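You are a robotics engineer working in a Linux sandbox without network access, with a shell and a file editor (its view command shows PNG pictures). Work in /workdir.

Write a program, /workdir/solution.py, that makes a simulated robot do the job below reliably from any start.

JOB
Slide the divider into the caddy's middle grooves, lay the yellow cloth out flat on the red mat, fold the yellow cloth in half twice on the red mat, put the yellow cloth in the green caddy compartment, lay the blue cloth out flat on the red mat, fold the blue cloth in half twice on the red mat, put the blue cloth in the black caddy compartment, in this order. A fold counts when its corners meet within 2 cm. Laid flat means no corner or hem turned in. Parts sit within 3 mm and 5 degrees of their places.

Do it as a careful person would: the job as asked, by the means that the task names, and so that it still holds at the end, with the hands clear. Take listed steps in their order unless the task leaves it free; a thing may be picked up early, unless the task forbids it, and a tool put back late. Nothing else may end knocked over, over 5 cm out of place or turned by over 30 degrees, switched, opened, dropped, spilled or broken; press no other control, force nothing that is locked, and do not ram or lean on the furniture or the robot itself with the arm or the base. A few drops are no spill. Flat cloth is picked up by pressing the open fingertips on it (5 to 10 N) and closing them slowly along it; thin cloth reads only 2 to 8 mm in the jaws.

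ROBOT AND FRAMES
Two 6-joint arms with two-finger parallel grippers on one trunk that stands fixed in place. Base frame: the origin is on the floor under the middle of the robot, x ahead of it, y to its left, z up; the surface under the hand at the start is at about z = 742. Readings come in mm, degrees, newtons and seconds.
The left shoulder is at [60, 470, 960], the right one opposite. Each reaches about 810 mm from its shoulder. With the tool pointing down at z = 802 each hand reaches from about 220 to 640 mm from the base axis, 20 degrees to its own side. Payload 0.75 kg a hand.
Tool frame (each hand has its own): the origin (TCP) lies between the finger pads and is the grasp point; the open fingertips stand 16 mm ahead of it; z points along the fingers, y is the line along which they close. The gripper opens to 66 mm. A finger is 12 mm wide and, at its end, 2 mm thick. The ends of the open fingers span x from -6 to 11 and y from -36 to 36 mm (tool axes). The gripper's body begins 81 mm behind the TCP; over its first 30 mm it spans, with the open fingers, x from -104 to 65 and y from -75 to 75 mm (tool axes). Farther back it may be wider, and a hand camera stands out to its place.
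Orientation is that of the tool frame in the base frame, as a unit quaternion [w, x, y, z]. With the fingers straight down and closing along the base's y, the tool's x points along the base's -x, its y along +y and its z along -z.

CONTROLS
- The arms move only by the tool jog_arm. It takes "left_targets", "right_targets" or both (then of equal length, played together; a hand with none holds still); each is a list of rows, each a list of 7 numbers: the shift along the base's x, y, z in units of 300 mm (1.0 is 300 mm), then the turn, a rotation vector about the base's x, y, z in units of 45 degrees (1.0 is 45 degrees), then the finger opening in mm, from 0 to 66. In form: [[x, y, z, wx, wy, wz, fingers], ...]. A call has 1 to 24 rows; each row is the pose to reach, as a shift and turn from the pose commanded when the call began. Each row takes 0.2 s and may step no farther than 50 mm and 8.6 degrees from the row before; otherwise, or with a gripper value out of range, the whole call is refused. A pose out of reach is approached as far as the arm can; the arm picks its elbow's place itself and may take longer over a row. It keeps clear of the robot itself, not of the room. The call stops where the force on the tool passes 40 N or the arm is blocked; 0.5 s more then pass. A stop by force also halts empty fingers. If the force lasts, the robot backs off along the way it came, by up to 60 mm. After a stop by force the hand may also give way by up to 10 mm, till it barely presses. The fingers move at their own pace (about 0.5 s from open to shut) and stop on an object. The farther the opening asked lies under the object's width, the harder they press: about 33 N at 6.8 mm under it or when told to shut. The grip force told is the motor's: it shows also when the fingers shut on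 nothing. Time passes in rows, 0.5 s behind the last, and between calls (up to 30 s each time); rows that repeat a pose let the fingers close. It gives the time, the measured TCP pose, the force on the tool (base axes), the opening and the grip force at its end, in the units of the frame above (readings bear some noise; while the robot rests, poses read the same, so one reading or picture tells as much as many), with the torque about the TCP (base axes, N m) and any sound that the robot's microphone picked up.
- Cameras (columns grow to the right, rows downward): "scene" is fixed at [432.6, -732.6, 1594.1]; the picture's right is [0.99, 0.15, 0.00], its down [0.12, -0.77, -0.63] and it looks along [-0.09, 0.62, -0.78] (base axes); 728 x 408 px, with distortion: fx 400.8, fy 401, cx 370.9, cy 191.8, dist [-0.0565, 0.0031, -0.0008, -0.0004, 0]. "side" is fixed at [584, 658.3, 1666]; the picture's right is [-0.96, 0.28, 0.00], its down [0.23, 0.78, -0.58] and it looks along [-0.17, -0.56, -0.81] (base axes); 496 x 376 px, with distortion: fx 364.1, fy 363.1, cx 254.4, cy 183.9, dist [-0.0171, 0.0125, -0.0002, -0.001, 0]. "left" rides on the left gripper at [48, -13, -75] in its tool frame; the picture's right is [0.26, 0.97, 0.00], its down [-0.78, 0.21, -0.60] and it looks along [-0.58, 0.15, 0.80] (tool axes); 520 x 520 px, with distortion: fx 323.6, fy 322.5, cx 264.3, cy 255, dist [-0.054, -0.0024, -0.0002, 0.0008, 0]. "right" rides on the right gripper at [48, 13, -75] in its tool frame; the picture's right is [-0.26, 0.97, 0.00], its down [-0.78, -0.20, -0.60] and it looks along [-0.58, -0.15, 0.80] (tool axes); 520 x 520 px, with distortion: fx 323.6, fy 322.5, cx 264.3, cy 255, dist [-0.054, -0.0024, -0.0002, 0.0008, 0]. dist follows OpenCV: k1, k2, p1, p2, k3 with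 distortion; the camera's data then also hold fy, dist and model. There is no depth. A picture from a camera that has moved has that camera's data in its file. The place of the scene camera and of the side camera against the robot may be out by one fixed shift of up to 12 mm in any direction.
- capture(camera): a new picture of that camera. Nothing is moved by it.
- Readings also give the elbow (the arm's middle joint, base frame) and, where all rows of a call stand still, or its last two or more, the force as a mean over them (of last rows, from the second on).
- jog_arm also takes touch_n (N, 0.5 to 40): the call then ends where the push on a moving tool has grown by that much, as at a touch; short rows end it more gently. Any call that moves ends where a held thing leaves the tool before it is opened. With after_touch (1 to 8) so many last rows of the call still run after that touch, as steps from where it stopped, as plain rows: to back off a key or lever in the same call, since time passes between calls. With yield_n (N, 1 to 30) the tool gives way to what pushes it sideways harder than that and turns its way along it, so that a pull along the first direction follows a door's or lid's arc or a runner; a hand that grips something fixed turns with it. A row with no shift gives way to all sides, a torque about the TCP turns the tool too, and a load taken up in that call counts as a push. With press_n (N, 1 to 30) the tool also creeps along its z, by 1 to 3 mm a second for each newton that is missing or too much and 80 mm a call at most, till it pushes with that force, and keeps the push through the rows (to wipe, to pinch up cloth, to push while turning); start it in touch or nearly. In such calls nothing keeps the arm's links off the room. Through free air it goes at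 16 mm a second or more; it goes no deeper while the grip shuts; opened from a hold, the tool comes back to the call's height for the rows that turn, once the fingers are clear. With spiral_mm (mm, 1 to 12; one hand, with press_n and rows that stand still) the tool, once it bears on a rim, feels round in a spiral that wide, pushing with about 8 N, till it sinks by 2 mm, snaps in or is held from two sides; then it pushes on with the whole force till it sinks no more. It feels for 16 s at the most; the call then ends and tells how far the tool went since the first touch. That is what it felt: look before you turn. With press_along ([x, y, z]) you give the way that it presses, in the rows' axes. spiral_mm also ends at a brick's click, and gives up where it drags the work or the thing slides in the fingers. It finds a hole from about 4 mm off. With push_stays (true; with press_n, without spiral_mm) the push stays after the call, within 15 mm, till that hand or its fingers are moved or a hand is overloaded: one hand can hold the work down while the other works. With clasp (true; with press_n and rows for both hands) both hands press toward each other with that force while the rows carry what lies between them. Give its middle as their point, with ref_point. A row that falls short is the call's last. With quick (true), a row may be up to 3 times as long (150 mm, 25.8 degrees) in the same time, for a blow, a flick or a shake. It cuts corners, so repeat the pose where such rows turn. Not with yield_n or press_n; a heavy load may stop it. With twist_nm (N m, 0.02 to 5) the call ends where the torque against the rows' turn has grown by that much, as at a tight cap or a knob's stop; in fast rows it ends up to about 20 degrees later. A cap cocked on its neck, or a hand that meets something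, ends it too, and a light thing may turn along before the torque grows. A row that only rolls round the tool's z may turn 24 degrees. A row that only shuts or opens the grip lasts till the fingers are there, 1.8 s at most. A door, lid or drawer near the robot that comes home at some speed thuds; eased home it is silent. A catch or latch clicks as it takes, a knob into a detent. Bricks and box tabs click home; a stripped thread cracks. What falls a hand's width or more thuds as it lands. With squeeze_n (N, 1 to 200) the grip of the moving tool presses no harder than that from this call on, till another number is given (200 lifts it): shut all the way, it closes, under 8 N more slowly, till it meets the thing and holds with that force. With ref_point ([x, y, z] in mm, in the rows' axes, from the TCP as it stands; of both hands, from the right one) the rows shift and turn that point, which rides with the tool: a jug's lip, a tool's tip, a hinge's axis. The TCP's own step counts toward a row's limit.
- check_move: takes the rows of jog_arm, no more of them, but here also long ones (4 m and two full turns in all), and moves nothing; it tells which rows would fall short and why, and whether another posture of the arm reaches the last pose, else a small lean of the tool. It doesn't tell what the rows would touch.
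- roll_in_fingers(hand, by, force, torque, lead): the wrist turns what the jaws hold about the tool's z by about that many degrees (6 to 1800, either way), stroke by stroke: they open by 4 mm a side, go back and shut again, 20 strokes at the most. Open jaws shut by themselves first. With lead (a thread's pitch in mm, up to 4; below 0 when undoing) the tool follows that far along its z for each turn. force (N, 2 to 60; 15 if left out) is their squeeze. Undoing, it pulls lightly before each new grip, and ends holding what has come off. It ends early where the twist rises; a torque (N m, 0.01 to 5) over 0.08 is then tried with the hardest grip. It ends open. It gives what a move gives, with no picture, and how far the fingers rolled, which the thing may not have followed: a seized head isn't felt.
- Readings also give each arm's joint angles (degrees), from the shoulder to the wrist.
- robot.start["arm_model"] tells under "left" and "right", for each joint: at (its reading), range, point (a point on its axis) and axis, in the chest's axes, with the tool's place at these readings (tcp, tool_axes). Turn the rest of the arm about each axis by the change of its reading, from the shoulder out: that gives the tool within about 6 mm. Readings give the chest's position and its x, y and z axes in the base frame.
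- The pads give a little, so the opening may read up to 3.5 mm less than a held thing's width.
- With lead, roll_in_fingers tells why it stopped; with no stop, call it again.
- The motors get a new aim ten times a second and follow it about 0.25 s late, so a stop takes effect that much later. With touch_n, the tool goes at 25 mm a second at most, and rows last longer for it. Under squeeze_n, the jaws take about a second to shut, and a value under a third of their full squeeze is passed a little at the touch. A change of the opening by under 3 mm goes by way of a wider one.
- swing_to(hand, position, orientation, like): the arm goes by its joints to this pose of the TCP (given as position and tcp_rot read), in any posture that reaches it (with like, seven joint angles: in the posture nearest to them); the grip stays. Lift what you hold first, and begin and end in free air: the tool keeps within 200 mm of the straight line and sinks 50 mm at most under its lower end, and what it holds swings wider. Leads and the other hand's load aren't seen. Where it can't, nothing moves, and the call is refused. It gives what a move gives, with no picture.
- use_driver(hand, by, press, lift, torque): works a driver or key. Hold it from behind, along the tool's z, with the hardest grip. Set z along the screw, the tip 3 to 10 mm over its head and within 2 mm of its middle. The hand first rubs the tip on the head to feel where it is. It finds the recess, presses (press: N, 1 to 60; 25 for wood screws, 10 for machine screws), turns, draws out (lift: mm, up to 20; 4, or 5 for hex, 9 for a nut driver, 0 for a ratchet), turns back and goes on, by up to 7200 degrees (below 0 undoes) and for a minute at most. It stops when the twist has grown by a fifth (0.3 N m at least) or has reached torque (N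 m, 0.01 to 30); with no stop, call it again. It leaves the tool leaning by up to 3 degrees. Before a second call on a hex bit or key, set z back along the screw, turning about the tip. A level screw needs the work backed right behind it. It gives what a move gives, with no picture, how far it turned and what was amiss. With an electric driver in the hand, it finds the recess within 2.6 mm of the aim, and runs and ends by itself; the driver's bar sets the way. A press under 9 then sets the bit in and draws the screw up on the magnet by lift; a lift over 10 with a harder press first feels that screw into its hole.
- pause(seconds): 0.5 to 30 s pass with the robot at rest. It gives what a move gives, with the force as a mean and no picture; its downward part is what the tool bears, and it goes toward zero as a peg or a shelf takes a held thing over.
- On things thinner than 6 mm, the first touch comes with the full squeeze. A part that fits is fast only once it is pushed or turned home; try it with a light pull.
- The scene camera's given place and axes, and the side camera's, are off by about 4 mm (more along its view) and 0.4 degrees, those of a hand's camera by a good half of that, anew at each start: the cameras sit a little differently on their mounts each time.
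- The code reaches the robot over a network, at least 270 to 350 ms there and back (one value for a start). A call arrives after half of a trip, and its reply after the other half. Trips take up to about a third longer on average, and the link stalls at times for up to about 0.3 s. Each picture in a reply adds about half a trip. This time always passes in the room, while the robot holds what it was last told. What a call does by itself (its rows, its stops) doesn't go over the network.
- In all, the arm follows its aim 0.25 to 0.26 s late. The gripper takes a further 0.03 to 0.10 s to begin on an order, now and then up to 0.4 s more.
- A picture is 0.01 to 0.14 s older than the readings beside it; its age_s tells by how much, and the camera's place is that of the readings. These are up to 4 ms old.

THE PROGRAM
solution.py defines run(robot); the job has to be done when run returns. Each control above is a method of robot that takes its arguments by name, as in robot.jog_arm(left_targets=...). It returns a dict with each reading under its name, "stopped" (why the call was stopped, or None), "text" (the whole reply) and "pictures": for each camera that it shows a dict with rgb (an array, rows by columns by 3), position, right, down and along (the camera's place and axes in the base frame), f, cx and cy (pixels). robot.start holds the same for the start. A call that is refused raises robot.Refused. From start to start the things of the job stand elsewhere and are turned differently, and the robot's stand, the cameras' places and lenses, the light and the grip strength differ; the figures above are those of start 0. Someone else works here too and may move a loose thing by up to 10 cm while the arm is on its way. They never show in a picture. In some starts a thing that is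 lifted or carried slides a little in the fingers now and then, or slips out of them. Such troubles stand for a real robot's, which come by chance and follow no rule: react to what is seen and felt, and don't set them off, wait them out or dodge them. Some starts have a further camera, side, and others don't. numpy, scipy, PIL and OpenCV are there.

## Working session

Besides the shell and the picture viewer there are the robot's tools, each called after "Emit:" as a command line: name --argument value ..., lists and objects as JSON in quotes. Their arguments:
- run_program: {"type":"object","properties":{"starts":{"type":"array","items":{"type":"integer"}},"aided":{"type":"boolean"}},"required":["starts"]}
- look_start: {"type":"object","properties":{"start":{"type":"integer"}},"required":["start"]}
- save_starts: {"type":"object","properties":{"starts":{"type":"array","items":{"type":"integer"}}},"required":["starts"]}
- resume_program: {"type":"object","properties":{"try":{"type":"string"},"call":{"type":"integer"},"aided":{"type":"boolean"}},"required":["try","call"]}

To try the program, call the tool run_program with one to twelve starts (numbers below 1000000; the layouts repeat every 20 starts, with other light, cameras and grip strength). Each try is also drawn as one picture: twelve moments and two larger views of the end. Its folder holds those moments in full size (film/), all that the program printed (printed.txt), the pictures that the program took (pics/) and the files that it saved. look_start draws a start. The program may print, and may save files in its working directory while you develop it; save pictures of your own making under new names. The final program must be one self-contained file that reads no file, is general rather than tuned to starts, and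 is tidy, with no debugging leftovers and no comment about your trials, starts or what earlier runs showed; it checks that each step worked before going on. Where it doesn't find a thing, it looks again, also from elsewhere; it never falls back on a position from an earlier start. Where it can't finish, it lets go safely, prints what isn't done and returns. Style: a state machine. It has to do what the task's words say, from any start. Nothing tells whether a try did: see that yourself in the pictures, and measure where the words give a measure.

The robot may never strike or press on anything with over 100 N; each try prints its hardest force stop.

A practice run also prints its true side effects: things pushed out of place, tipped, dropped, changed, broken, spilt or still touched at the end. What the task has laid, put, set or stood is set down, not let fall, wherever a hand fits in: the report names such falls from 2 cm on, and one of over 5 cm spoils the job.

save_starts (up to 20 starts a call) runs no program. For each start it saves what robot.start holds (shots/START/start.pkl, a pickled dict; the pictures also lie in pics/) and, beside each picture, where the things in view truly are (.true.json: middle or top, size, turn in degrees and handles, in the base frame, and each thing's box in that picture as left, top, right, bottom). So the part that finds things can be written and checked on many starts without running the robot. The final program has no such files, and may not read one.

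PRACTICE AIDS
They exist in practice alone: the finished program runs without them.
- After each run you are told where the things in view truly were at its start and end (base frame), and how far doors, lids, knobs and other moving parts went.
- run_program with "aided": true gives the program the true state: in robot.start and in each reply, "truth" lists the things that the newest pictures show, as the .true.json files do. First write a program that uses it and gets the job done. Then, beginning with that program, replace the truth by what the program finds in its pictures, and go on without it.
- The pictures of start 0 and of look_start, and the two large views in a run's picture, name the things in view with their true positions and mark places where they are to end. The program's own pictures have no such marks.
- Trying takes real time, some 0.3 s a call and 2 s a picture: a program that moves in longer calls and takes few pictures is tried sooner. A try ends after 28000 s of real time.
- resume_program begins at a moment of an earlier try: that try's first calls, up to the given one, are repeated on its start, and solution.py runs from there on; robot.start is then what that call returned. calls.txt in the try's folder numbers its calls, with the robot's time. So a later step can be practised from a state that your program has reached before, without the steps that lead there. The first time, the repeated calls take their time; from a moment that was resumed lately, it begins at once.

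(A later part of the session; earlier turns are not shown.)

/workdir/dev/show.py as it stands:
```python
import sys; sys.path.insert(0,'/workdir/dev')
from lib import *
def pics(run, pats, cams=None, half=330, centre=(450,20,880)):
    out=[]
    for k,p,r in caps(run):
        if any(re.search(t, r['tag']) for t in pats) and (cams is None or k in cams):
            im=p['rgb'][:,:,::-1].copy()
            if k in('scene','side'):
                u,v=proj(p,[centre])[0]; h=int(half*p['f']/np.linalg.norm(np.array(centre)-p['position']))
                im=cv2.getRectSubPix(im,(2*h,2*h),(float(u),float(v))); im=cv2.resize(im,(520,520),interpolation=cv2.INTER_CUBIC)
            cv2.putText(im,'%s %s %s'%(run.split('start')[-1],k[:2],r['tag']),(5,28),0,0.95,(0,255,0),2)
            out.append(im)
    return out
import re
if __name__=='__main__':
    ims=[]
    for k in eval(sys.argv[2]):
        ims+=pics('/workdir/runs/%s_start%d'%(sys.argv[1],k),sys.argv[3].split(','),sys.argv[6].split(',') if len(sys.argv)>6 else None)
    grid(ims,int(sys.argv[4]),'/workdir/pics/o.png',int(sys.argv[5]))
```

```bash
cd /workdir; for s in 182 205 211 212 214 216 221 210 219 220 215; do echo "== $s"; grep -n -E "fold_twice|PINCH|take_hem|check_twice|bare_hem" runs/029_start$s/trace.txt | sed 's/np.float64//g; s/np.int64//g' | awk '/bare_hem/{f=1} f' | head -14 | cut -c1-230; done
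```

```text
== 182
150:== y:check_once1 -> bare_hem t=338 real=883 43.9k [138 295 143 303] b[2 7 3 4] [[140.0, 142.0], [150.0, 149.0]]
153:#182 y:bare_hem1 sweep.touch_down t=348.3 n8   | r tip[442.9 -29.5 791. ] aim[441.2 -31.3 781. ] yaw90 lean[0. 1.] F[2. 1. 2.] o48.4 g0
154:#183 y:bare_hem1 sweep.touch_down t=350.3 n5   | r tip[433.6 -32.7 761.3] aim[433.2 -32.  762. ] yaw91 lean[0. 0.] F[-1. -2.  1.] o48.4 g0
155:#184 y:bare_hem1 sweep.touch_down t=351.7 n3   | r tip[426.2 -32.5 744.4] aim[425.2 -32.7 743. ] yaw91 lean[ 0. -0.] F[3. 2. 6.] o48.4 g0
156:#185 y:bare_hem1 sweep t=354.3 n9   | r tip[421.1  -7.9 743.9] aim[422.7  -7.8 744.3] yaw90 lean[ 0. -0.] F[-0. -2.  6.] o48.4 g0
157:#186 y:bare_hem1 sweep.lift_off t=355.5 n2   | r tip[417.  -12.  791.6] aim[421.1  -7.9 813.9] yaw90 lean[-1. -2.] F[-0.  0. -3.] o48.4 g0
158:== y:bare_hem1 -> take_hem t=356 real=922  
159:#187 y:take_hem1 look_closer t=357.3 n5   | r tip[428.  -48.7 861.4] aim[425.4 -56.2 843. ] yaw91 lean[1. 1.] F[2. 3. 2.] o48.4 g0
160:#189 y:take_hem1 pinch_surely.pinch.pinch.touch_down t=359.9 n4   | r tip[442.8 -55.5 783.1] aim[440.2 -52.1 781. ] yaw90 lean[-0.  0.] F[0. 1. 1.] o48.4 g0
161:#190 y:take_hem1 pinch_surely.pinch.pinch.touch_down t=361.6 n4   | r tip[432.9 -52.9 762.1] aim[432.2 -52.6 762. ] yaw90 lean[-0.  0.] F[ 1. -0.  3.] o48.4 g0
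162:#191 y:take_hem1 pinch_surely.pinch.pinch.touch_down t=363.0 n3   | r tip[423.7 -52.4 743.9] aim[424.1 -53.1 743. ] yaw90 lean[-0. -0.] F[1. 1. 2.] o48.4 g0
163:#192 y:take_hem1 pinch_surely.pinch.pinch t=371.9 n14   | r tip[422.6 -50.3 743.5] aim[423.7 -52.4 743.9] yaw90 lean[-0. -0.] F[-5. -6. 10.] o4.3 g3
164:#193 y:take_hem1 pinch_surely.pinch.pinch t=374.6 n3   | r tip[422.2 -50.4 743.7] aim[422.6 -50.3 743.5] yaw90 lean[-0. -0.] F[-2. -2.  0.] o1.5 g26
165:PINCH y:take_hem1 True [('right', 1.5, 26.1, [-1.9, 2.7, 0.7])]
== 205
135:== y:check_once1 -> bare_hem t=315 real=843 44.9k [143 298 145 301] b[3 6 3 2] [[143.0, 145.0], [146.0, 150.0]]
138:#171 y:bare_hem1 sweep.touch_down t=325.1 n9   | r tip[446.8 -36.5 786.3] aim[444.8 -35.  780.8] yaw91 lean[1. 2.] F[ -8. -10.   1.] o48.1 g0
139:#172 y:bare_hem1 sweep.touch_down t=326.7 n4   | r tip[436.3 -35.8 762.2] aim[436.7 -35.6 761.8] yaw91 lean[-0.  0.] F[ -9. -12.   2.] o48.1 g0
140:#173 y:bare_hem1 sweep.touch_down t=328.1 n3   | r tip[430.2 -35.6 743.7] aim[428.6 -36.3 742.8] yaw91 lean[0. 0.] F[9. 9. 4.] o48.1 g0
141:#174 y:bare_hem1 sweep t=330.8 n9   | r tip[425.3 -10.4 743.7] aim[426.4 -11.1 743.7] yaw91 lean[ 1. -0.] F[-2. -4.  7.] o48.1 g0
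142:#175 y:bare_hem1 sweep.lift_off t=332.0 n2   | r tip[423.6 -12.4 794.4] aim[425.4 -10.6 813.5] yaw91 lean[2. 2.] F[11. 12. -2.] o48.1 g0
143:== y:bare_hem1 -> take_hem t=332 real=883  
144:#176 y:take_hem1 look_closer t=333.9 n5   | r tip[428.7 -53.1 857.8] aim[429.2 -59.8 842.8] yaw91 lean[1. 1.] F[4. 3. 2.] o48.1 g0
145:#178 y:take_hem1 pinch_surely.pinch.pinch.touch_down t=336.4 n4   | r tip[449.4 -63.  783.9] aim[445.3 -58.9 780.8] yaw92 lean[-0.  0.] F[1. 1. 3.] o48.1 g0
146:#179 y:take_hem1 pinch_surely.pinch.pinch.touch_down t=338.0 n4   | r tip[437.3 -58.7 762.3] aim[437.3 -59.3 761.8] yaw91 lean[-0.  0.] F[ 1. -0.  3.] o48.1 g0
147:#180 y:take_hem1 pinch_surely.pinch.pinch.touch_down t=339.6 n4   | r tip[429.5 -60.9 742.9] aim[429.2 -59.8 742.9] yaw91 lean[-0.  0.] F[2. 1. 5.] o48.1 g0
148:#181 y:take_hem1 pinch_surely.pinch.pinch t=348.5 n14   | r tip[428.8 -59.1 742.9] aim[429.5 -60.9 742.9] yaw91 lean[0. 0.] F[-1. -2.  9.] o4.7 g3
149:#182 y:take_hem1 pinch_surely.pinch.pinch t=351.4 n3   | r tip[428.3 -59.  742.5] aim[428.8 -59.1 742.9] yaw91 lean[0. 0.] F[2. 2. 1.] o0.0 g20
150:PINCH y:take_hem1 False [('right', 0.0, 20.3, [-1.0, 0.6, -0.5])]
== 211
137:== b:check_once1 -> bare_hem t=327 real=834 42.4k [137 293 142 303] b[ 2  6  2 52] [[143.0, 154.0], [149.0, 132.0]]
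140:#168 b:bare_hem1 sweep.touch_down t=336.8 n8   | r tip[444.1 -35.6 787.1] aim[442.1 -34.9 780.8] yaw91 lean[0. 1.] F[2. 1. 2.] o48.1 g0
141:#169 b:bare_hem1 sweep.touch_down t=338.4 n4   | r tip[433.7 -33.  761. ] aim[434.1 -35.6 761.8] yaw92 lean[-0.  0.] F[3. 2. 2.] o48.1 g0
142:#170 b:bare_hem1 sweep.touch_down t=339.9 n3   | r tip[428.1 -36.4 743.5] aim[426.1 -36.3 742.8] yaw92 lean[0. 0.] F[5. 4. 6.] o48.1 g0
143:#171 b:bare_hem1 sweep t=342.6 n9   | r tip[421.3 -13.  743.5] aim[424.1 -11.6 743.5] yaw92 lean[ 0. -1.] F[ -7. -11.   7.] o48.1 g0
144:#172 b:bare_hem1 sweep.lift_off t=343.8 n2   | r tip[417.4 -15.5 791.3] aim[421.4 -13.1 813.4] yaw92 lean[-0. -1.] F[ 5.  6. -3.] o48.1 g0
145:== b:bare_hem1 -> take_hem t=344 real=868  
146:#173 b:take_hem1 look_closer t=345.7 n5   | r tip[426.4 -51.  861.1] aim[426.8 -59.7 842.8] yaw92 lean[1. 1.] F[4. 4. 2.] o48.1 g0
147:#175 b:take_hem1 pinch_surely.pinch.pinch.touch_down t=348.3 n4   | r tip[448.7 -62.4 784.8] aim[443.8 -55.8 780.8] yaw92 lean[0. 1.] F[2. 2. 2.] o48.1 g0
148:#176 b:take_hem1 pinch_surely.pinch.pinch.touch_down t=350.0 n4   | r tip[435.3 -53.9 760.8] aim[435.7 -56.3 761.8] yaw92 lean[-0. -0.] F[1. 2. 2.] o48.1 g0
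149:#177 b:take_hem1 pinch_surely.pinch.pinch.touch_down t=351.4 n3   | r tip[429.2 -58.  742.9] aim[427.7 -56.8 742.8] yaw92 lean[-0.  0.] F[3. 4. 5.] o48.1 g0
150:#178 b:take_hem1 pinch_surely.pinch.pinch t=355.3 n14   | r tip[429.8 -57.  742.9] aim[429.2 -58.  742.9] yaw92 lean[-0. -0.] F[-6. -6.  9.] o1.6 g32
151:PINCH b:take_hem1 True [('right', 1.6, 32.3, [2.2, -0.5, -0.1])]
152:#180 b:take_hem1  t=357.7 n5   | r tip[420.9 -51.1 756.7] aim[429.5 -49.2 777.7] yaw92 lean[-2. 27.] F[ 7.  6. -4.] o1.6 g32
== 212
200:== b:check_once1 -> bare_hem t=454 real=1078 43.4k [128 294 146 301] b[ 2 13  4  4] [[129.0, 131.0], [142.0, 147.0]]
203:#240 b:bare_hem1 sweep.touch_down t=464.6 n8   | r tip[436.1 -29.3 793.4] aim[439.9 -27.3 780.8] yaw89 lean[0. 1.] F[1. 1. 2.] o47.9 g0
204:#241 b:bare_hem1 sweep.touch_down t=466.6 n5   | r tip[430.  -30.4 757.8] aim[431.9 -28.1 761.8] yaw90 lean[-1. -0.] F[-6. -7.  2.] o47.9 g0
205:#242 b:bare_hem1 sweep.touch_down t=468.1 n3   | r tip[424.8 -27.8 743.4] aim[423.9 -28.9 742.8] yaw90 lean[1. 0.] F[4. 4. 4.] o47.9 g0
206:#243 b:bare_hem1 sweep t=470.8 n9   | r tip[420.5  -3.4 742.9] aim[421.5  -3.4 743.6] yaw90 lean[ 1. -0.] F[-5. -5.  7.] o47.9 g0
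207:#244 b:bare_hem1 sweep.lift_off t=472.1 n2   | r tip[416.4  -6.  790.3] aim[420.6  -3.3 812.7] yaw90 lean[-1. -1.] F[-2. -0. -3.] o47.9 g0
208:== b:bare_hem1 -> take_hem t=472 real=1106  
209:#245 b:take_hem1 look_closer t=474.0 n5   | r tip[430.2 -44.4 865.6] aim[423.7 -52.3 842.8] yaw89 lean[1. 2.] F[2. 3. 2.] o47.9 g0
210:#247 b:take_hem1 pinch_surely.pinch.pinch.touch_down t=477.0 n4   | r tip[441.3 -51.6 777. ] aim[442.  -45.9 780.8] yaw91 lean[-0.  0.] F[2. 1. 2.] o47.9 g0
211:#248 b:take_hem1 pinch_surely.pinch.pinch.touch_down t=478.5 n3   | r tip[434.3 -46.  763.1] aim[433.9 -46.5 761.8] yaw90 lean[0. 0.] F[1. 0. 2.] o47.9 g0
212:#249 b:take_hem1 pinch_surely.pinch.pinch.touch_down t=480.2 n4   | r tip[426.  -47.1 744.5] aim[425.9 -47.1 742.8] yaw90 lean[-1. -0.] F[2. 1. 2.] o47.9 g0
213:#250 b:take_hem1 pinch_surely.pinch.pinch t=484.6 n14   | r tip[429.9 -46.5 742.6] aim[426.  -47.1 744.5] yaw90 lean[0. 0.] F[-2. -4.  9.] o1.4 g33
214:PINCH b:take_hem1 True [('right', 1.4, 33.1, [4.2, 0.7, -0.4])]
215:#252 b:take_hem1  t=487.2 n5   | r tip[419.7 -40.3 756.3] aim[429.9 -38.4 777.8] yaw90 lean[-2. 27.] F[ 5.  5. -4.] o1.4 g33
== 214
147:== b:check_once1 -> bare_hem t=338 real=868 43.9k [137 294 148 300] b[5 7 5 2] [[142.0, 146.0], [151.0, 148.0]]
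150:#183 b:bare_hem1 sweep.touch_down t=347.6 n9   | r tip[449.4 -30.5 792.5] aim[444.5 -30.2 780.9] yaw89 lean[1. 2.] F[1. 1. 2.] o47.6 g0
151:#184 b:bare_hem1 sweep.touch_down t=349.4 n5   | r tip[435.7 -32.8 760.4] aim[436.4 -30.9 762. ] yaw90 lean[-0. -0.] F[-1. -1.  2.] o47.6 g0
152:#185 b:bare_hem1 sweep.touch_down t=350.9 n3   | r tip[429.2 -31.1 744. ] aim[428.4 -31.6 743. ] yaw90 lean[0. 0.] F[2. 1. 3.] o47.6 g0
153:#186 b:bare_hem1 sweep t=353.5 n9   | r tip[426.   -7.2 743.3] aim[426.1  -6.5 744.1] yaw89 lean[ 0. -0.] F[-1. -2.  6.] o47.6 g0
154:#187 b:bare_hem1 sweep.lift_off t=354.7 n2   | r tip[424.6  -7.8 793.4] aim[426.   -7.1 813.1] yaw89 lean[1. 2.] F[ 8. 12. -2.] o47.6 g0
155:== b:bare_hem1 -> take_hem t=355 real=905  
156:#188 b:take_hem1 look_closer t=356.5 n5   | r tip[424.3 -50.  851.7] aim[428.3 -55.1 843. ] yaw90 lean[0. 0.] F[6. 6. 0.] o47.6 g0
157:#190 b:take_hem1 pinch_surely.pinch.pinch.touch_down t=359.0 n4   | r tip[447.5 -51.8 790.9] aim[442.6 -50.  781. ] yaw89 lean[0. 1.] F[2. 1. 3.] o47.6 g0
158:#191 b:take_hem1 pinch_surely.pinch.pinch.touch_down t=360.9 n5   | r tip[433.1 -52.2 760.9] aim[434.5 -50.5 762. ] yaw89 lean[-0. -0.] F[-1. -2.  2.] o47.6 g0
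159:#192 b:take_hem1 pinch_surely.pinch.pinch.touch_down t=362.3 n3   | r tip[428.4 -50.7 744.3] aim[426.5 -51.  743. ] yaw89 lean[-0.  0.] F[1. 0. 2.] o47.6 g0
160:#193 b:take_hem1 pinch_surely.pinch.pinch t=365.5 n14 stopped in row 10 (right hand): the held thing left the tool; the commanded pose  | r tip[429.7 -47.8 742.9] aim[428.4 -50.7 744.3] yaw89 lean[0. 1.] F[-2. -2.  1.] o15.9 g
161:#194 b:take_hem1 pinch_surely.pinch.pinch t=367.5 n2   | r tip[429.3 -47.6 742.7] aim[429.7 -47.8 742.9] yaw89 lean[0. 1.] F[ -9. -10.  11.] o1.8 g33
162:PINCH b:take_hem1 True [('right', 1.8, 32.6, [2.7, 3.4, -0.3])]
== 216
122:== y:check_once1 -> bare_hem t=295 real=744 44.4k [134 295 143 300] b[ 3 11  3  3] [[141.0, 142.0], [145.0, 133.0]]
125:#153 y:bare_hem1 sweep.touch_down t=306.0 n9   | r tip[442.7 -34.3 792.4] aim[443.7 -32.5 780.9] yaw90 lean[0. 1.] F[1. 1. 1.] o48.2 g0
126:#154 y:bare_hem1 sweep.touch_down t=307.9 n5   | r tip[438.6 -34.3 762. ] aim[435.7 -33.2 761.9] yaw90 lean[ 0. -0.] F[ 0. -1.  3.] o48.2 g0
127:#155 y:bare_hem1 sweep.touch_down t=309.6 n4   | r tip[428.  -33.9 743.8] aim[427.7 -33.9 742.9] yaw90 lean[-0. -0.] F[2. 2. 3.] o48.2 g0
128:#156 y:bare_hem1 sweep t=312.3 n9   | r tip[424.6 -10.  742.8] aim[424.6  -9.2 743.8] yaw90 lean[ 0. -0.] F[4. 2. 6.] o48.2 g0
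129:#157 y:bare_hem1 sweep.lift_off t=313.5 n2   | r tip[421.2 -12.7 796.1] aim[424.7 -10.  812.7] yaw90 lean[0. 0.] F[ 9. 11. -1.] o48.2 g0
130:== y:bare_hem1 -> take_hem t=314 real=783  
131:#158 y:take_hem1 look_closer t=315.5 n5   | r tip[429.  -52.  853.1] aim[427.8 -57.3 842.9] yaw91 lean[1. 1.] F[3. 6. 1.] o48.2 g0
132:#160 y:take_hem1 pinch_surely.pinch.pinch.touch_down t=318.3 n4   | r tip[445.  -60.  781.6] aim[443.3 -54.3 780.9] yaw90 lean[-0.  0.] F[3. 3. 0.] o48.2 g0
133:#161 y:take_hem1 pinch_surely.pinch.pinch.touch_down t=320.0 n4   | r tip[436.2 -51.2 766.8] aim[435.2 -54.8 761.9] yaw90 lean[-0.  1.] F[2. 1. 2.] o48.2 g0
134:#162 y:take_hem1 pinch_surely.pinch.pinch.touch_down t=321.7 n4   | r tip[426.9 -55.1 742.4] aim[427.2 -55.3 742.9] yaw90 lean[-0. -0.] F[-1. -3.  4.] o48.2 g0
135:#163 y:take_hem1 pinch_surely.pinch.pinch t=330.8 n14   | r tip[428.5 -53.5 742.3] aim[426.9 -55.1 742.4] yaw90 lean[0. 0.] F[2. 1. 9.] o1.8 g17
136:PINCH y:take_hem1 True [('right', 1.8, 16.8, [1.3, 1.8, -0.7])]
137:#165 y:take_hem1  t=333.3 n5   | r tip[419.3 -47.6 756.9] aim[428.5 -45.4 777.9] yaw90 lean[-1. 27.] F[ 6.  6. -4.] o1.8 g17
== 221
134:== y:check_once1 -> bare_hem t=303 real=884 44.7k [141 294 146 301] b[3 5 3 3] [[139.0, 144.0], [154.0, 150.0]]
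137:#168 y:bare_hem1 sweep.touch_down t=313.1 n8   | r tip[436.6 -34.9 790.7] aim[435.4 -34.5 780.8] yaw89 lean[0. 1.] F[1. 0. 1.] o47.5 g0
138:#169 y:bare_hem1 sweep.touch_down t=314.9 n5   | r tip[427.9 -37.  760.5] aim[427.4 -35.2 761.8] yaw90 lean[0. 0.] F[-4. -4.  1.] o47.5 g0
139:#170 y:bare_hem1 sweep.touch_down t=316.4 n3   | r tip[419.8 -35.2 744.1] aim[419.3 -36.  742.8] yaw90 lean[0. 0.] F[1. 1. 4.] o47.5 g0
140:#171 y:bare_hem1 sweep t=319.0 n9   | r tip[415.3 -11.4 743.3] aim[416.8 -10.7 744.2] yaw89 lean[ 0. -1.] F[-5. -8.  7.] o47.5 g0
141:#172 y:bare_hem1 sweep.lift_off t=320.3 n2   | r tip[411.3 -15.5 790.6] aim[415.3 -11.4 813.1] yaw89 lean[-1. -2.] F[ 0. -0. -2.] o47.5 g0
142:== y:bare_hem1 -> take_hem t=320 real=924  
143:#173 y:take_hem1 look_closer t=322.1 n5   | r tip[424.9 -53.7 860.7] aim[419.2 -59.5 842.8] yaw90 lean[1. 1.] F[3. 4. 1.] o47.5 g0
144:#175 y:take_hem1 pinch_surely.pinch.pinch.touch_down t=324.8 n4   | r tip[433.8 -59.  777.8] aim[435.1 -57.4 780.8] yaw90 lean[-0.  0.] F[4. 2. 0.] o47.5 g0
145:#176 y:take_hem1 pinch_surely.pinch.pinch.touch_down t=326.2 n3   | r tip[426.6 -58.2 763.2] aim[427.  -57.9 761.8] yaw89 lean[-0.  0.] F[4. 3. 1.] o47.5 g0
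146:#177 y:take_hem1 pinch_surely.pinch.pinch.touch_down t=327.9 n4   | r tip[420.  -58.2 748.3] aim[419.  -58.5 742.8] yaw90 lean[0. 0.] F[1. 0. 2.] o47.5 g0
147:#178 y:take_hem1 pinch_surely.pinch.pinch t=337.3 n14   | r tip[418.7 -55.9 743. ] aim[420.  -58.2 748.3] yaw90 lean[0. 0.] F[-2. -3. 10.] o6.6 g4
148:#179 y:take_hem1 pinch_surely.pinch.pinch t=340.2 n3   | r tip[418.  -56.1 742.9] aim[418.7 -55.9 743. ] yaw90 lean[0. 0.] F[4. 4. 2.] o1.4 g33
149:PINCH y:take_hem1 True [('right', 1.4, 33.2, [-1.0, 2.3, -0.1])]
== 210
134:== b:check_once1 -> bare_hem t=322 real=816 43.5k [133 296 143 301] b[2 9 4 5] [[140.0, 135.0], [149.0, 138.0]]
137:#165 b:bare_hem1 sweep.touch_down t=332.7 n9   | r tip[441.8 -36.6 784. ] aim[441.1 -34.5 780.6] yaw89 lean[-0.  0.] F[ 5.  5. -0.] o48.1 g0
138:#166 b:bare_hem1 sweep.touch_down t=334.4 n4   | r tip[435.2 -34.  767.8] aim[433.1 -35.2 761.6] yaw89 lean[0. 1.] F[1. 2. 1.] o48.1 g0
139:#167 b:bare_hem1 sweep.touch_down t=336.2 n4   | r tip[424.8 -35.2 744.8] aim[425.1 -35.9 742.6] yaw88 lean[0. 0.] F[ 0. -1.  2.] o48.1 g0
140:#168 b:bare_hem1 sweep t=338.9 n9   | r tip[420.6 -11.3 743.4] aim[421.8 -10.8 744.8] yaw89 lean[ 0. -0.] F[-2. -5.  7.] o48.0 g0
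141:#169 b:bare_hem1 sweep.lift_off t=340.2 n2   | r tip[416.3 -15.7 788.3] aim[420.8 -11.7 813. ] yaw89 lean[-1. -2.] F[ 1.  1. -2.] o47.9 g0
142:== b:bare_hem1 -> take_hem t=340 real=851  
143:#170 b:take_hem1 look_closer t=342.0 n5   | r tip[427.3 -52.3 860.9] aim[424.5 -59.4 842.6] yaw89 lean[1. 1.] F[3. 4. 1.] o47.9 g0
144:#172 b:take_hem1 pinch_surely.pinch.pinch.touch_down t=344.7 n4   | r tip[442.4 -57.7 781. ] aim[440.7 -54.4 780.6] yaw89 lean[-0.  0.] F[3. 3. 1.] o47.9 g0
145:#173 b:take_hem1 pinch_surely.pinch.pinch.touch_down t=346.4 n4   | r tip[433.9 -54.  766.6] aim[432.7 -54.9 761.6] yaw89 lean[-0.  0.] F[2. 0. 2.] o47.9 g0
146:#174 b:take_hem1 pinch_surely.pinch.pinch.touch_down t=348.1 n4   | r tip[424.5 -54.9 743.1] aim[424.7 -55.5 742.6] yaw89 lean[0. 0.] F[2. 0. 4.] o47.9 g0
147:#175 b:take_hem1 pinch_surely.pinch.pinch t=352.2 n14 stopped in row 11 (right hand): the held thing left the tool; the commanded pose  | r tip[422.9 -51.6 743.1] aim[424.5 -54.9 743.1] yaw89 lean[0. 0.] F[4. 5. 4.] o7.7 g0
148:#176 b:take_hem1 pinch_surely.pinch.pinch t=354.5 n2   | r tip[424.5 -50.2 742.7] aim[422.9 -51.6 743.1] yaw89 lean[1. 1.] F[-6. -7. 12.] o1.5 g21
149:PINCH b:take_hem1 True [('right', 1.5, 20.6, [0.1, 4.8, -0.3])]
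== 219
133:== y:check_once1 -> bare_hem t=323 real=905 44.0k [138 291 143 302] b[3 7 3 3] [[135.0, 69.0], [151.0, 147.0]]
136:#166 y:bare_hem1 sweep.touch_down t=333.1 n9   | r tip[450.2 -32.2 785.9] aim[446.1 -32.1 780.1] yaw90 lean[0. 1.] F[2. 2. 2.] o48.2 g0
137:#167 y:bare_hem1 sweep.touch_down t=334.8 n4   | r tip[435.9 -31.3 761.3] aim[438.  -32.8 761.1] yaw91 lean[-0. -0.] F[3. 2. 1.] o48.2 g0
138:#168 y:bare_hem1 sweep.touch_down t=336.3 n3   | r tip[431.5 -34.5 743.3] aim[430.  -33.5 742.2] yaw91 lean[ 0. -0.] F[3. 4. 4.] o48.2 g0
139:#169 y:bare_hem1 sweep t=338.9 n9   | r tip[427.1  -9.8 743. ] aim[427.9  -9.8 743.4] yaw91 lean[ 0. -0.] F[ 0. -2.  7.] o48.2 g0
140:#170 y:bare_hem1 sweep.lift_off t=340.4 n2   | r tip[424.1 -12.3 793.4] aim[427.1 -10.3 812. ] yaw91 lean[0. 0.] F[ 5.  6. -3.] o48.2 g0
141:== y:bare_hem1 -> take_hem t=340 real=948  
142:#171 y:take_hem1 look_closer t=342.3 n5   | r tip[428.3 -48.8 858.6] aim[430.3 -56.9 842.1] yaw91 lean[1. 1.] F[2. 2. 2.] o48.2 g0
143:#173 y:take_hem1 pinch_surely.pinch.pinch.touch_down t=344.9 n4   | r tip[450.2 -57.8 781.4] aim[445.6 -54.  780.1] yaw90 lean[-0.  0.] F[2. 2. 2.] o48.2 g0
144:#174 y:take_hem1 pinch_surely.pinch.pinch.touch_down t=346.6 n4   | r tip[438.3 -55.6 761.6] aim[437.6 -54.6 761.2] yaw90 lean[0. 0.] F[2. 2. 3.] o48.2 g0
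145:#175 y:take_hem1 pinch_surely.pinch.pinch.touch_down t=348.2 n4   | r tip[429.2 -55.1 742.9] aim[429.5 -55.1 742.2] yaw91 lean[-0.  0.] F[4. 2. 3.] o48.3 g0
146:#176 y:take_hem1 pinch_surely.pinch.pinch t=352.8 n14   | r tip[430.9 -53.4 742.6] aim[429.2 -55.1 742.9] yaw90 lean[0. 0.] F[-4. -7.  9.] o2.0 g20
147:PINCH y:take_hem1 True [('right', 2.0, 20.4, [1.1, 1.1, -0.4])]
148:#178 y:take_hem1  t=355.3 n5   | r tip[421.2 -49.2 755. ] aim[430.3 -45.5 777.3] yaw90 lean[-2. 27.] F[ 6.  6. -4.] o2.0 g20
== 220
154:== y:check_once1 -> bare_hem t=356 real=930 43.7k [138 294 140 302] b[4 6 2 4] [[137.0, 55.0], [152.0, 146.0]]
157:#189 y:bare_hem1 sweep.touch_down t=365.5 n8   | r tip[446.  -28.2 791.4] aim[444.2 -29.  780.8] yaw90 lean[0. 1.] F[2. 2. 2.] o47.6 g0
158:#190 y:bare_hem1 sweep.touch_down t=367.4 n5   | r tip[435.8 -29.6 762.1] aim[436.2 -29.7 761.8] yaw90 lean[-0.  0.] F[1. 2. 2.] o47.6 g0
159:#191 y:bare_hem1 sweep.touch_down t=368.8 n3   | r tip[428.8 -31.1 743.5] aim[428.1 -30.4 742.8] yaw90 lean[-0. -0.] F[2. 0. 5.] o47.6 g0
160:#192 y:bare_hem1 sweep t=371.5 n9   | r tip[423.8  -8.5 743.1] aim[425.5  -6.5 743.5] yaw90 lean[-0. -1.] F[-5. -7.  7.] o47.6 g0
161:#193 y:bare_hem1 sweep.lift_off t=372.7 n2   | r tip[419.6 -13.4 788. ] aim[423.8  -8.5 812.8] yaw90 lean[-1. -2.] F[ 1. -0. -3.] o47.6 g0
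162:== y:bare_hem1 -> take_hem t=373 real=960  
163:#194 y:take_hem1 look_closer t=374.6 n5   | r tip[429.8 -45.2 862.9] aim[428.3 -54.  842.8] yaw91 lean[1. 2.] F[4. 5. 0.] o47.6 g0
164:#196 y:take_hem1 pinch_surely.pinch.pinch.touch_down t=377.3 n4   | r tip[444.2 -54.6 776.3] aim[444.  -48.9 780.8] yaw90 lean[-0.  0.] F[ 5.  6. -1.] o47.6 g0
165:#197 y:take_hem1 pinch_surely.pinch.pinch.touch_down t=378.7 n3   | r tip[437.8 -48.2 768.2] aim[435.9 -49.4 761.8] yaw90 lean[-0.  0.] F[-3. -3.  3.] o47.6 g0
166:#198 y:take_hem1 pinch_surely.pinch.pinch.touch_down t=380.4 n4   | r tip[428.1 -47.8 745.5] aim[427.8 -49.9 742.8] yaw90 lean[-0.  0.] F[1. 1. 2.] o47.6 g0
167:#199 y:take_hem1 pinch_surely.pinch.pinch t=385.4 n14   | r tip[429.4 -45.4 742.6] aim[428.1 -47.8 745.5] yaw90 lean[1. 1.] F[-0. -2. 10.] o1.3 g32
168:PINCH y:take_hem1 True [('right', 1.3, 32.1, [1.3, 4.5, -0.4])]
169:#201 y:take_hem1  t=387.8 n5   | r tip[419.8 -39.4 755.3] aim[429.1 -37.1 778. ] yaw90 lean[-2. 27.] F[ 6.  7. -4.] o1.3 g32
== 215
167:== b:check_once1 -> bare_hem t=375 real=924 43.5k [132 299 144 302] b[2 9 2 2] [[141.0, 146.0], [149.0, 147.0]]
170:#203 b:bare_hem1 sweep.touch_down t=385.1 n9   | r tip[449.  -26.6 795.5] aim[445.6 -27.  780.5] yaw90 lean[2. 4.] F[1. 1. 3.] o48.0 g0
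171:#204 b:bare_hem1 sweep.touch_down t=387.1 n6   | r tip[433.8 -29.1 759. ] aim[437.6 -27.7 761.7] yaw91 lean[0. 1.] F[-2. -4.  2.] o48.0 g0
172:#205 b:bare_hem1 sweep.touch_down t=388.5 n3   | r tip[431.2 -28.2 744.1] aim[429.6 -28.5 742.8] yaw91 lean[0. 0.] F[1. 2. 2.] o48.0 g0
173:#206 b:bare_hem1 sweep t=390.7 n9  REACH | r tip[427.4  -8.9 743.5] aim[427.8  -3.7 744.1] yaw90 lean[1. 0.] F[ -6. -12.   7.] o47.7 g0
174:#207 b:bare_hem1 sweep.lift_off t=392.0 n2   | r tip[415.7   1.5 792.8] aim[427.3  -8.8 812.9] yaw91 lean[2. 2.] F[ 9. 11. -2.] o47.8 g0
175:== b:bare_hem1 -> take_hem t=392 real=963  
176:#208 b:take_hem1 look_closer t=394.0 n5   | r tip[432.3 -52.3 846.8] aim[429.8 -52.  842.8] yaw90 lean[0. 0.] F[8. 8. 0.] o47.8 g0
177:#210 b:take_hem1 pinch_surely.pinch.pinch.touch_down t=396.6 n4   | r tip[447.8 -49.6 795.5] aim[445.3 -47.9 780.8] yaw91 lean[0. 1.] F[2. 0. 2.] o47.8 g0
178:#211 b:take_hem1 pinch_surely.pinch.pinch.touch_down t=398.6 n6   | r tip[437.7 -48.3 758.7] aim[437.3 -48.4 761.8] yaw91 lean[-0.  0.] F[-1. -3.  2.] o47.8 g0
179:#212 b:take_hem1 pinch_surely.pinch.pinch.touch_down t=400.1 n3   | r tip[431.3 -51.4 742.8] aim[429.2 -49.  742.8] yaw90 lean[-0. -0.] F[4. 4. 5.] o47.7 g0
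180:#213 b:take_hem1 pinch_surely.pinch.pinch t=409.4 n14   | r tip[437.9 -50.5 742.4] aim[431.3 -51.4 742.8] yaw90 lean[1. 1.] F[ 1. -3.  9.] o0.0 g4
181:PINCH b:take_hem1 False [('right', 0.0, 3.9, [8.7, -1.6, -0.6])]
182:#215 b:take_hem1 pinch_surely.unpinch t=413.3 n8   | r tip[425.7 -47.1 742.6] aim[437.9 -50.5 742.4] yaw91 lean[-0. -0.] F[-6. -6.  9.] o47.5 g0
```

```bash
cd /workdir; for s in 182 205 211 212 214 216 221 210 219 220 215; do echo "== $s"; grep -E "PINCH .:fold_twice|MOVE .:fold_twice|fold_twice1 lay|== .:fold_twice" runs/029_start$s/trace.txt | sed 's/np.float64//g; s/np.int64//g' | cut -c1-200; done; grep "fold_twice1" runs/029_start216/trace.txt | cut -c1-220
```

```text
== 182
== y:fold_twice1 -> inspect t=390 real=1046  
== 205
== y:fold_twice1 -> inspect t=386 real=1056  
== 211
== b:fold_twice1 -> inspect t=372 real=975  
== 212
== b:fold_twice1 -> inspect t=502 real=1192  
== 214
== b:fold_twice1 -> inspect t=384 real=1024  
== 216
== y:fold_twice1 -> inspect t=348 real=918  
== 221
== y:fold_twice1 -> inspect t=357 real=1061  
== 210
PINCH b:fold_twice1 True [('left', 7.9, 18.2, [-0.7, -2.0, 1.7])]
PINCH b:fold_twice1 True [('left', 1.5, 21.0, [5.4, -1.1, 1.4])]
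#202 b:fold_twice1 lay t=416.6 n13   | l tip[239.2  50.1 886.2] aim[245.5  49.6 900.6] yaw91 lean[ -1. -14.] F[ 4. -6. -2.] o1.5 g21 | r tip[252.3 -97.7 903. ] aim[ 246.5 -100.1  900.4] yaw92 lean[ 0.
#205 b:fold_twice1 lay t=420.8 n11   | l tip[458.3  49.4 753.6] aim[465.4  50.4 752.5] yaw92 lean[-10. -14.] F[-7.  6.  2.] o1.5 g21 | r tip[ 458.  -102.2  754.9] aim[ 466.  -100.7  752.5] yaw92 lean[
== b:fold_twice1 -> check_twice t=423 real=1169  
== 219
PINCH y:fold_twice1 True [('left', 1.9, 21.7, [5.8, -2.2, -0.8])]
#191 y:fold_twice1 lay t=387.2 n12   | l tip[246.9  49.9 890. ] aim[246.1  50.5 900.8] yaw92 lean[  0. -13.] F[ 4. -6. -2.] o1.9 g22 | r tip[249.9 -97.1 903.5] aim[ 245.7 -101.   900.2] yaw93 lean[-0.
#194 y:fold_twice1 lay t=391.4 n11   | l tip[454.8  46.9 756.1] aim[465.9  51.5 752.7] yaw92 lean[-10. -14.] F[-10.   6.   1.] o1.9 g22 | r tip[ 453.3 -100.2  752.8] aim[ 465.5 -101.5  752.1] yaw93 le
== y:fold_twice1 -> check_twice t=394 real=1170  
== 220
PINCH y:fold_twice1 True [('left', 2.1, 32.7, [3.2, -1.5, -0.3])]
#214 y:fold_twice1 lay t=426.6 n13   | l tip[243.4  45.6 887.2] aim[246.   48.3 901. ] yaw89 lean[ -1. -15.] F[ 4. -8. -0.] o1.7 g32 | r tip[253.  -94.7 907.3] aim[245.8 -98.3 900.9] yaw91 lean[ 1. 16
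#217 y:fold_twice1 lay t=430.7 n11   | l tip[454.2  47.5 755.9] aim[465.9  49.3 753. ] yaw90 lean[-10. -16.] F[-8.  5.  2.] o1.7 g31 | r tip[454.3 -97.7 754.4] aim[465.7 -99.1 752.9] yaw91 lean[-10.  
== y:fold_twice1 -> check_twice t=433 real=1178  
== 215
PINCH b:fold_twice1 True [('left', 6.5, 16.2, [-2.0, -2.3, 1.3])]
#237 b:fold_twice1 lay t=477.6 n13   | l tip[245.2  42.3 888.8] aim[245.7  39.2 900.5] yaw87 lean[ -1. -19.] F[ 4. -6. -1.] o1.9 g32 | r tip[252.4 -87.  906.1] aim[246.  -89.  900.8] yaw87 lean[ 2. 20
#240 b:fold_twice1 lay t=481.8 n11   | l tip[463.   41.3 754.9] aim[465.4  40.  752.3] yaw87 lean[-11. -20.] F[-10.   6.   3.] o1.9 g31 | r tip[458.6 -92.1 756.3] aim[466.  -90.1 752.8] yaw86 lean[-9.
== b:fold_twice1 -> check_twice t=484 real=1270  
#168 y:fold_twice1  t=341.6 n24   | l tip[422.4 206.6 928.6] aim[426.2 207.5 922.3] yaw34 lean[-1.  2.] F[-1.  0.  1.] o52.4 g0
#169 y:fold_twice1  t=344.6 n10   | l tip[423.3 139.1 841.9] aim[427.3 133.4 842.8] yaw89 lean[-0.  1.] F[-6.  6. -0.] o47.5 g0
#171 y:fold_twice1 start_again.let_go t=347.8 n6   | r tip[429.4 -62.6 830.8] aim[425.9 -66.4 829.2] yaw90 lean[ 0. 30.] F[ 6.  5. -3.] o65.8 g0
== y:fold_twice1 -> inspect t=348 real=918  
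```

```bash
cd /workdir/dev; rm -f ../pics/o.png; python3 show.py 029 "[182,211,216,221,219]" "fold_twice1" 4 400 left
```

```text
(no output)
```

View /workdir/pics/o.png

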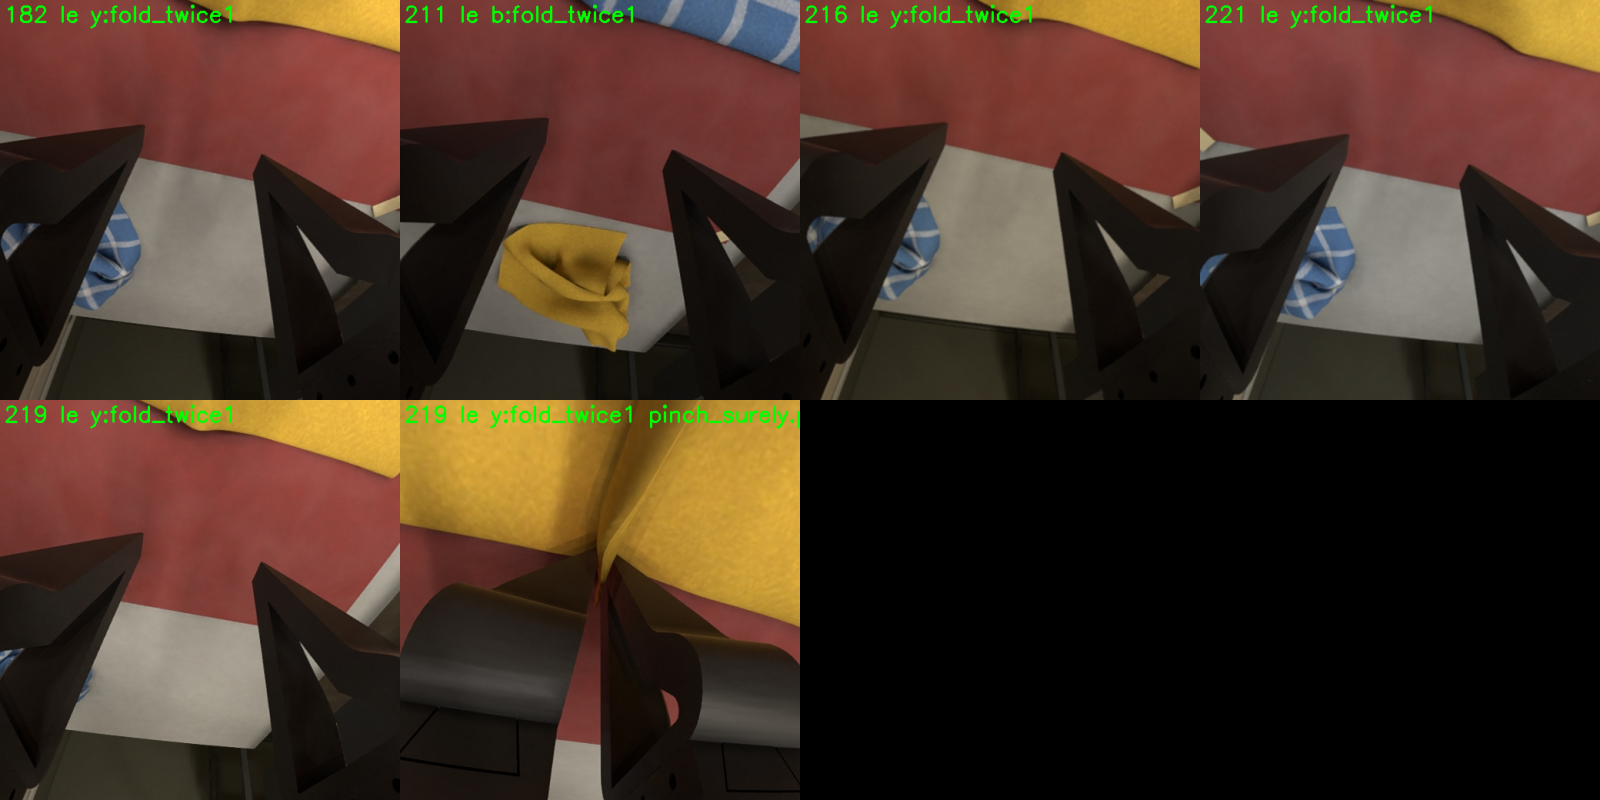

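```bash
cd /workdir; cat src/d1_cloth_sight.py; grep -n -A22 "def fold_twice" dev/src_v8/f_cloth_job.py; cat dev/t15.py
```

```text
# ---------------------------------------------------------------- the cloth as seen from above

class Chart:
    """Where a cloth lies, from several views, on a grid of millimetres in the mat's frame."""

    LOW = np.array([-270, -222])
    HIGH = np.array([330, 520])

    def __init__(self, mat, colour, views, z=MAT_Z + 1.5):
        self.mat = mat
        local = np.stack(np.meshgrid(*map(np.arange, self.LOW, self.HIGH), indexing="ij"), axis=-1)
        points = np.concatenate([mat.world(local), np.full((*local.shape[:2], 1), z)], axis=-1)
        on_mat = (np.abs(local) < MAT_HALF - 2).all(axis=-1)
        cloth_votes, bare_votes = np.zeros((2, *on_mat.shape))
        for view in views:
            seen = view.colours_at(points)
            cloth = self.cloth_in(seen, colour)
            other = seen.is_blue() if colour == "yellow" else seen.is_yellow()
            bare = ~cloth & (seen.is_mat() | other | (seen.is_table() & ~on_mat))
            weight = view.sharpness_at(points)
            cloth_votes += weight * cloth
            bare_votes += weight * bare
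        self.bare = bare_votes * 1.5 > cloth_votes
        self.mask = ndimage.binary_fill_holes(largest_part(morph(cloth_votes > bare_votes * 1.5, cv2.MORPH_OPEN, 2)))
        self.area = int(self.mask.sum())
        self.middle = mat.world(np.argwhere(self.mask).mean(axis=0) + self.LOW) if self.area else None

    @staticmethod
    def cloth_in(seen, colour):
        if colour == "yellow":
            core = morph(seen.is_yellow(), cv2.MORPH_OPEN, 2)
            return morph(core, cv2.MORPH_DILATE, 4) & (seen.blue < -0.55) & (seen.bright > 25)
        core = morph(morph(seen.is_blue(), cv2.MORPH_OPEN, 2), cv2.MORPH_CLOSE, 11) & ~seen.is_mat()
        rim = morph(core, cv2.MORPH_DILATE, 4) & morph(seen.is_mat(), cv2.MORPH_DILATE, 6)
        return core | (rim & (seen.red < 0.28) & (seen.bright > 50))

    def cells(self, xy):
        return np.moveaxis(self.mat.local(xy) - self.LOW, -1, 0)

    def covers(self, xy):
        return ndimage.map_coordinates(self.mask, self.cells(np.atleast_2d(xy)), order=0)

    def is_bare(self, xy):
        return ndimage.map_coordinates(self.bare, self.cells(np.atleast_2d(xy)), order=0)

    def has_left(self, earlier):
        """Whether the cloth has gone from where an earlier chart showed it."""
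        return (morph(earlier.mask, cv2.MORPH_ERODE, 15) & self.bare).sum() > 1200

    def outline(self):
        """Points a millimetre apart, anticlockwise, and whether bare ground is seen next to each."""
        contour = max(cv2.findContours(self.mask.astype(np.uint8), cv2.RETR_EXTERNAL, cv2.CHAIN_APPROX_NONE)[0], key=len)
        points = self.mat.world(contour[:, 0, ::-1] + self.LOW)
        if cv2.contourArea(points.astype(np.float32), oriented=True) < 0:
            points = points[::-1]
        points = ndimage.gaussian_filter1d(points, 1.5, axis=0, mode="wrap")
        points = np.vstack([points, points[:1]])
        run = np.r_[0, np.cumsum(np.linalg.norm(np.diff(points, axis=0), axis=1))]
        points = np.column_stack([np.interp(np.arange(run[-1]), run, points[:, k]) for k in (0, 1)])
        along = np.roll(points, -3, axis=0) - np.roll(points, 3, axis=0)
        outward = along[:, ::-1] * [1, -1] / np.linalg.norm(along, axis=1, keepdims=True)
        return points + 0.5 * outward, self.is_bare(points + 6 * outward)

    def corners(self, reach=38):
        """The outline's corners, judged by so many millimetres of it on either side."""
        points, free = self.outline()
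        arm = round(0.57 * reach)
        ahead, behind = np.roll(points, -arm, axis=0) - points, points - np.roll(points, arm, axis=0)
        bend = wrap(np.degrees(np.arctan2(ahead[:, 1], ahead[:, 0]) - np.arctan2(behind[:, 1], behind[:, 0])))
        peaks = np.nonzero((bend > 35) & (bend == ndimage.maximum_filter1d(bend, 2 * arm + 1, mode="wrap")))[0]
        return [Corner(np.roll(points, -k, axis=0), np.roll(free, -k), reach) for k in peaks]


def fit_line(points):
    middle = points.mean(axis=0)
    way = np.linalg.svd(points - middle, full_matrices=False)[2][0]
    way = way * np.sign(way @ (points[-1] - points[0]))
    return middle, way, float(np.std((points - middle) @ left_of(way)))


def meeting(point, way, other_point, other_way):
    return point + way * ((other_point - point) @ left_of(other_way)) / (way @ left_of(other_way) + 1e-9)


class Corner:
    """A point of the outline with the two edges that leave it; the cloth lies to the left of the first."""

    def __init__(self, points, free, reach):
        self.reach = reach
        sides = points, np.roll(points[::-1], 1, axis=0)
        lines = [fit_line(side[3 + reach // 16:reach]) for side in sides]
        self.edges = [line[1] for line in lines]
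        self.angle = (heading(self.edges[1]) - heading(self.edges[0])) % 360
        crossing = meeting(*lines[0][:2], *lines[1][:2])
        self.bluntness = length(crossing - points[0]) + lines[0][2] + lines[1][2]
        self.tip = crossing if length(crossing - points[0]) < 7 else points[0]
        self.inward = toward(heading(self.edges[0]) + self.angle / 2)
        self.free = float(np.r_[free[:reach], free[-reach:]].mean())
        self.runs = [self.straight_run(side) for side in sides]

    @staticmethod
    def straight_run(side):
        """The farthest point to which the outline keeps near a straight line."""
        end = 30
        for k in range(35, min(len(side) // 2, 420), 5):
            if np.abs((side[:k] - side[0]) @ left_of(unit(side[k] - side[0]))).max() > 4 + 0.025 * k:
                break
            end = k
        return side[end]

    @property
    def doubt(self):
        """Near zero for a true corner of the cloth that lies flat."""
        return abs(self.angle - 90) / 20 + self.bluntness / 4 + 4 * (1 - self.free)


class Quad:
    """The four-sided figure nearest to a cloth's outline; side k runs anticlockwise from corner k."""

    def __init__(self, chart):
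        points, free = chart.outline()
        box = cv2.boxPoints(cv2.minAreaRect(points.astype(np.float32))).astype(float)
        if cv2.contourArea(box.astype(np.float32), oriented=True) < 0:
            box = box[::-1]
        lines = [self.side_near(points, start, end) for start, end in zip(box, np.roll(box, -1, axis=0))]
        corners = np.array([meeting(*lines[k - 1], *lines[k]) for k in range(4)])
        self.corners = np.roll(corners, -int(np.argmin(corners[:, 0] + np.roll(corners[:, 0], -1))), axis=0)
        self.edges = np.roll(self.corners, -1, axis=0) - self.corners
        self.sides = np.linalg.norm(self.edges, axis=1)
        self.middles = self.corners + self.edges / 2
        self.missing = np.linalg.norm(points - self.corners[:, None], axis=2).min(axis=1)
        depths = [(points - corner) @ left_of(unit(edge)) for corner, edge in zip(self.corners, self.edges)]
        self.ragged = float(np.abs(np.min(depths, axis=0)).max())
        between = np.linalg.norm(points - self.corners[:, None], axis=2).min(axis=0) > 35
        self.wavy = float(np.abs(np.min(depths, axis=0))[between].max(initial=0))
        self.free = float(free.mean())

    @staticmethod
    def side_near(points, start, end):
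        way = unit(end - start)
        share, depth = (points - start) @ way / length(end - start), (points - start) @ left_of(way)
        near = (np.abs(share - 0.5) < 0.42) & (depth < min(0.4 * depth.max(), 0.4 * length(end - start)))
        return fit_line(points[near])[:2] if near.sum() > 10 else (start, way)


class Folded:
    """A folded cloth's four tips, numbered like a Quad's corners, and the middles of its edges."""

    def __init__(self, chart):
        points, free = chart.outline()
        (x, y), self.size, angle = cv2.minAreaRect(points.astype(np.float32))
        ways = [toward(wrap(angle, 90) + 135 + 90 * k) for k in range(4)]
        places = [int(np.argmax(points @ way)) for way in ways]
        self.tips = points[places]
        self.sides = np.linalg.norm(np.roll(self.tips, -1, axis=0) - self.tips, axis=1)
        self.middles, self.inwards, self.bulges = [], [], []
        for start, end in zip(places, np.roll(places, -1)):
            edge = np.roll(points, -start, axis=0)[:(end - start) % len(points) + 1]
            along = unit(edge[-1] - edge[0])
            self.middles.append(edge[np.argmin(np.abs((edge - (edge[0] + edge[-1]) / 2) @ along))])
            self.inwards.append(left_of(along))
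            self.bulges.append(float(np.abs((edge - edge[0]) @ left_of(along)).max()))
        self.free = float(free.mean())
445:    def fold_twice(self):
446-        """Lift the halved cloth by its crease too, and lay it down as before."""
447-        rig, held = self.rig, self.rig.pose("right")
448-        inward = unit(held.tip[:2] - self.crease)
449-
450-        def aim():
451-            points = self.chart.outline()[0]
452-            edge = points[np.linalg.norm(points - self.crease, axis=1).argmin()]
453-            spot = self.crease + ((edge - self.crease) @ inward + V['crease']) * inward
454-            pose = line_pinch(rig, "left", spot, inward, camera_inside=True)
455-            return pose and {"left": apart(rig, {"left": pose, "right": held}, ["left"])["left"]}
456-
457-        poses = aim()
458-        if poses is None or rig.move({"left": [poses["left"].but(by=at(-away * inward, height))
459-                                               for away, height in ((120, 140), (5, 100))]}):
460-            return self.start_again()
461-        self.chart = Chart(self.mat, self.colour, [rig.look("left", self.mat)])
462-        if not (self.chart.area > 3000 and self.pinch_surely(aim() or poses, 2.5)
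463-                and lay(rig, self.PACKET + [74, 0], 90, self.held_gap() + V['span'], 124, -V['travel'], 10, 1)):
464-            return self.start_again()
465-        let_go(rig, HANDS, 22, MAT_Z + 12, (14, 0))
466-        return "check_twice"
467-
import sys; sys.path.insert(0,'/workdir/dev')
from lib import *
# close-ups of the packet's free corner, with a 20 mm scale
ims=[]
for k in eval(sys.argv[2]):
    run='/workdir/runs/%s_start%d'%(sys.argv[1],k); C=caps(run)
    tags=sorted({r['tag'].split()[0] for c,p,r in C if 'check_twice' in r['tag'] and 'closeup' in r['tag']})
    for t in tags:
        col='yellow' if t[0]=='y' else 'blue'
        top=[(c,p,r) for c,p,r in C if r['tag'].startswith(t+' ') and 'closeup' not in r['tag']]
        ch=Chart(mat_of(run),col,[any_view(*e) for e in top]); tip=Folded(ch).tips[1]
        for c,p,r in C:
            if r['tag'].startswith(t+' ') and c=='right':
                v=view_of(p); g=np.stack(np.meshgrid(np.arange(60,-25,-0.2),np.arange(60,-25,-0.2),indexing='ij'),-1)+tip
                px=v.project(np.c_[g.reshape(-1,2),np.full(g.size//2,747)]).astype(np.float32).reshape(*g.shape[:2],2)
                im=cv2.remap(p['rgb'][:,:,::-1].copy(),px,None,cv2.INTER_CUBIC); im=(255*(im/255.)**0.7).astype(np.uint8)
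                cv2.line(im,(10,410),(110,410),(255,255,255),2); cv2.putText(im,'%d %s'%(k,t),(5,20),0,0.6,(0,255,0),2); ims.append(im)
grid(ims,int(sys.argv[3]),'/workdir/pics/o.png',int(sys.argv[4]))
```

```bash
cd /workdir/dev; rm -f ../pics/o.png; python3 t15.py 029 "[210,215,219,220]" 4 450
```

```text
(no output)
```

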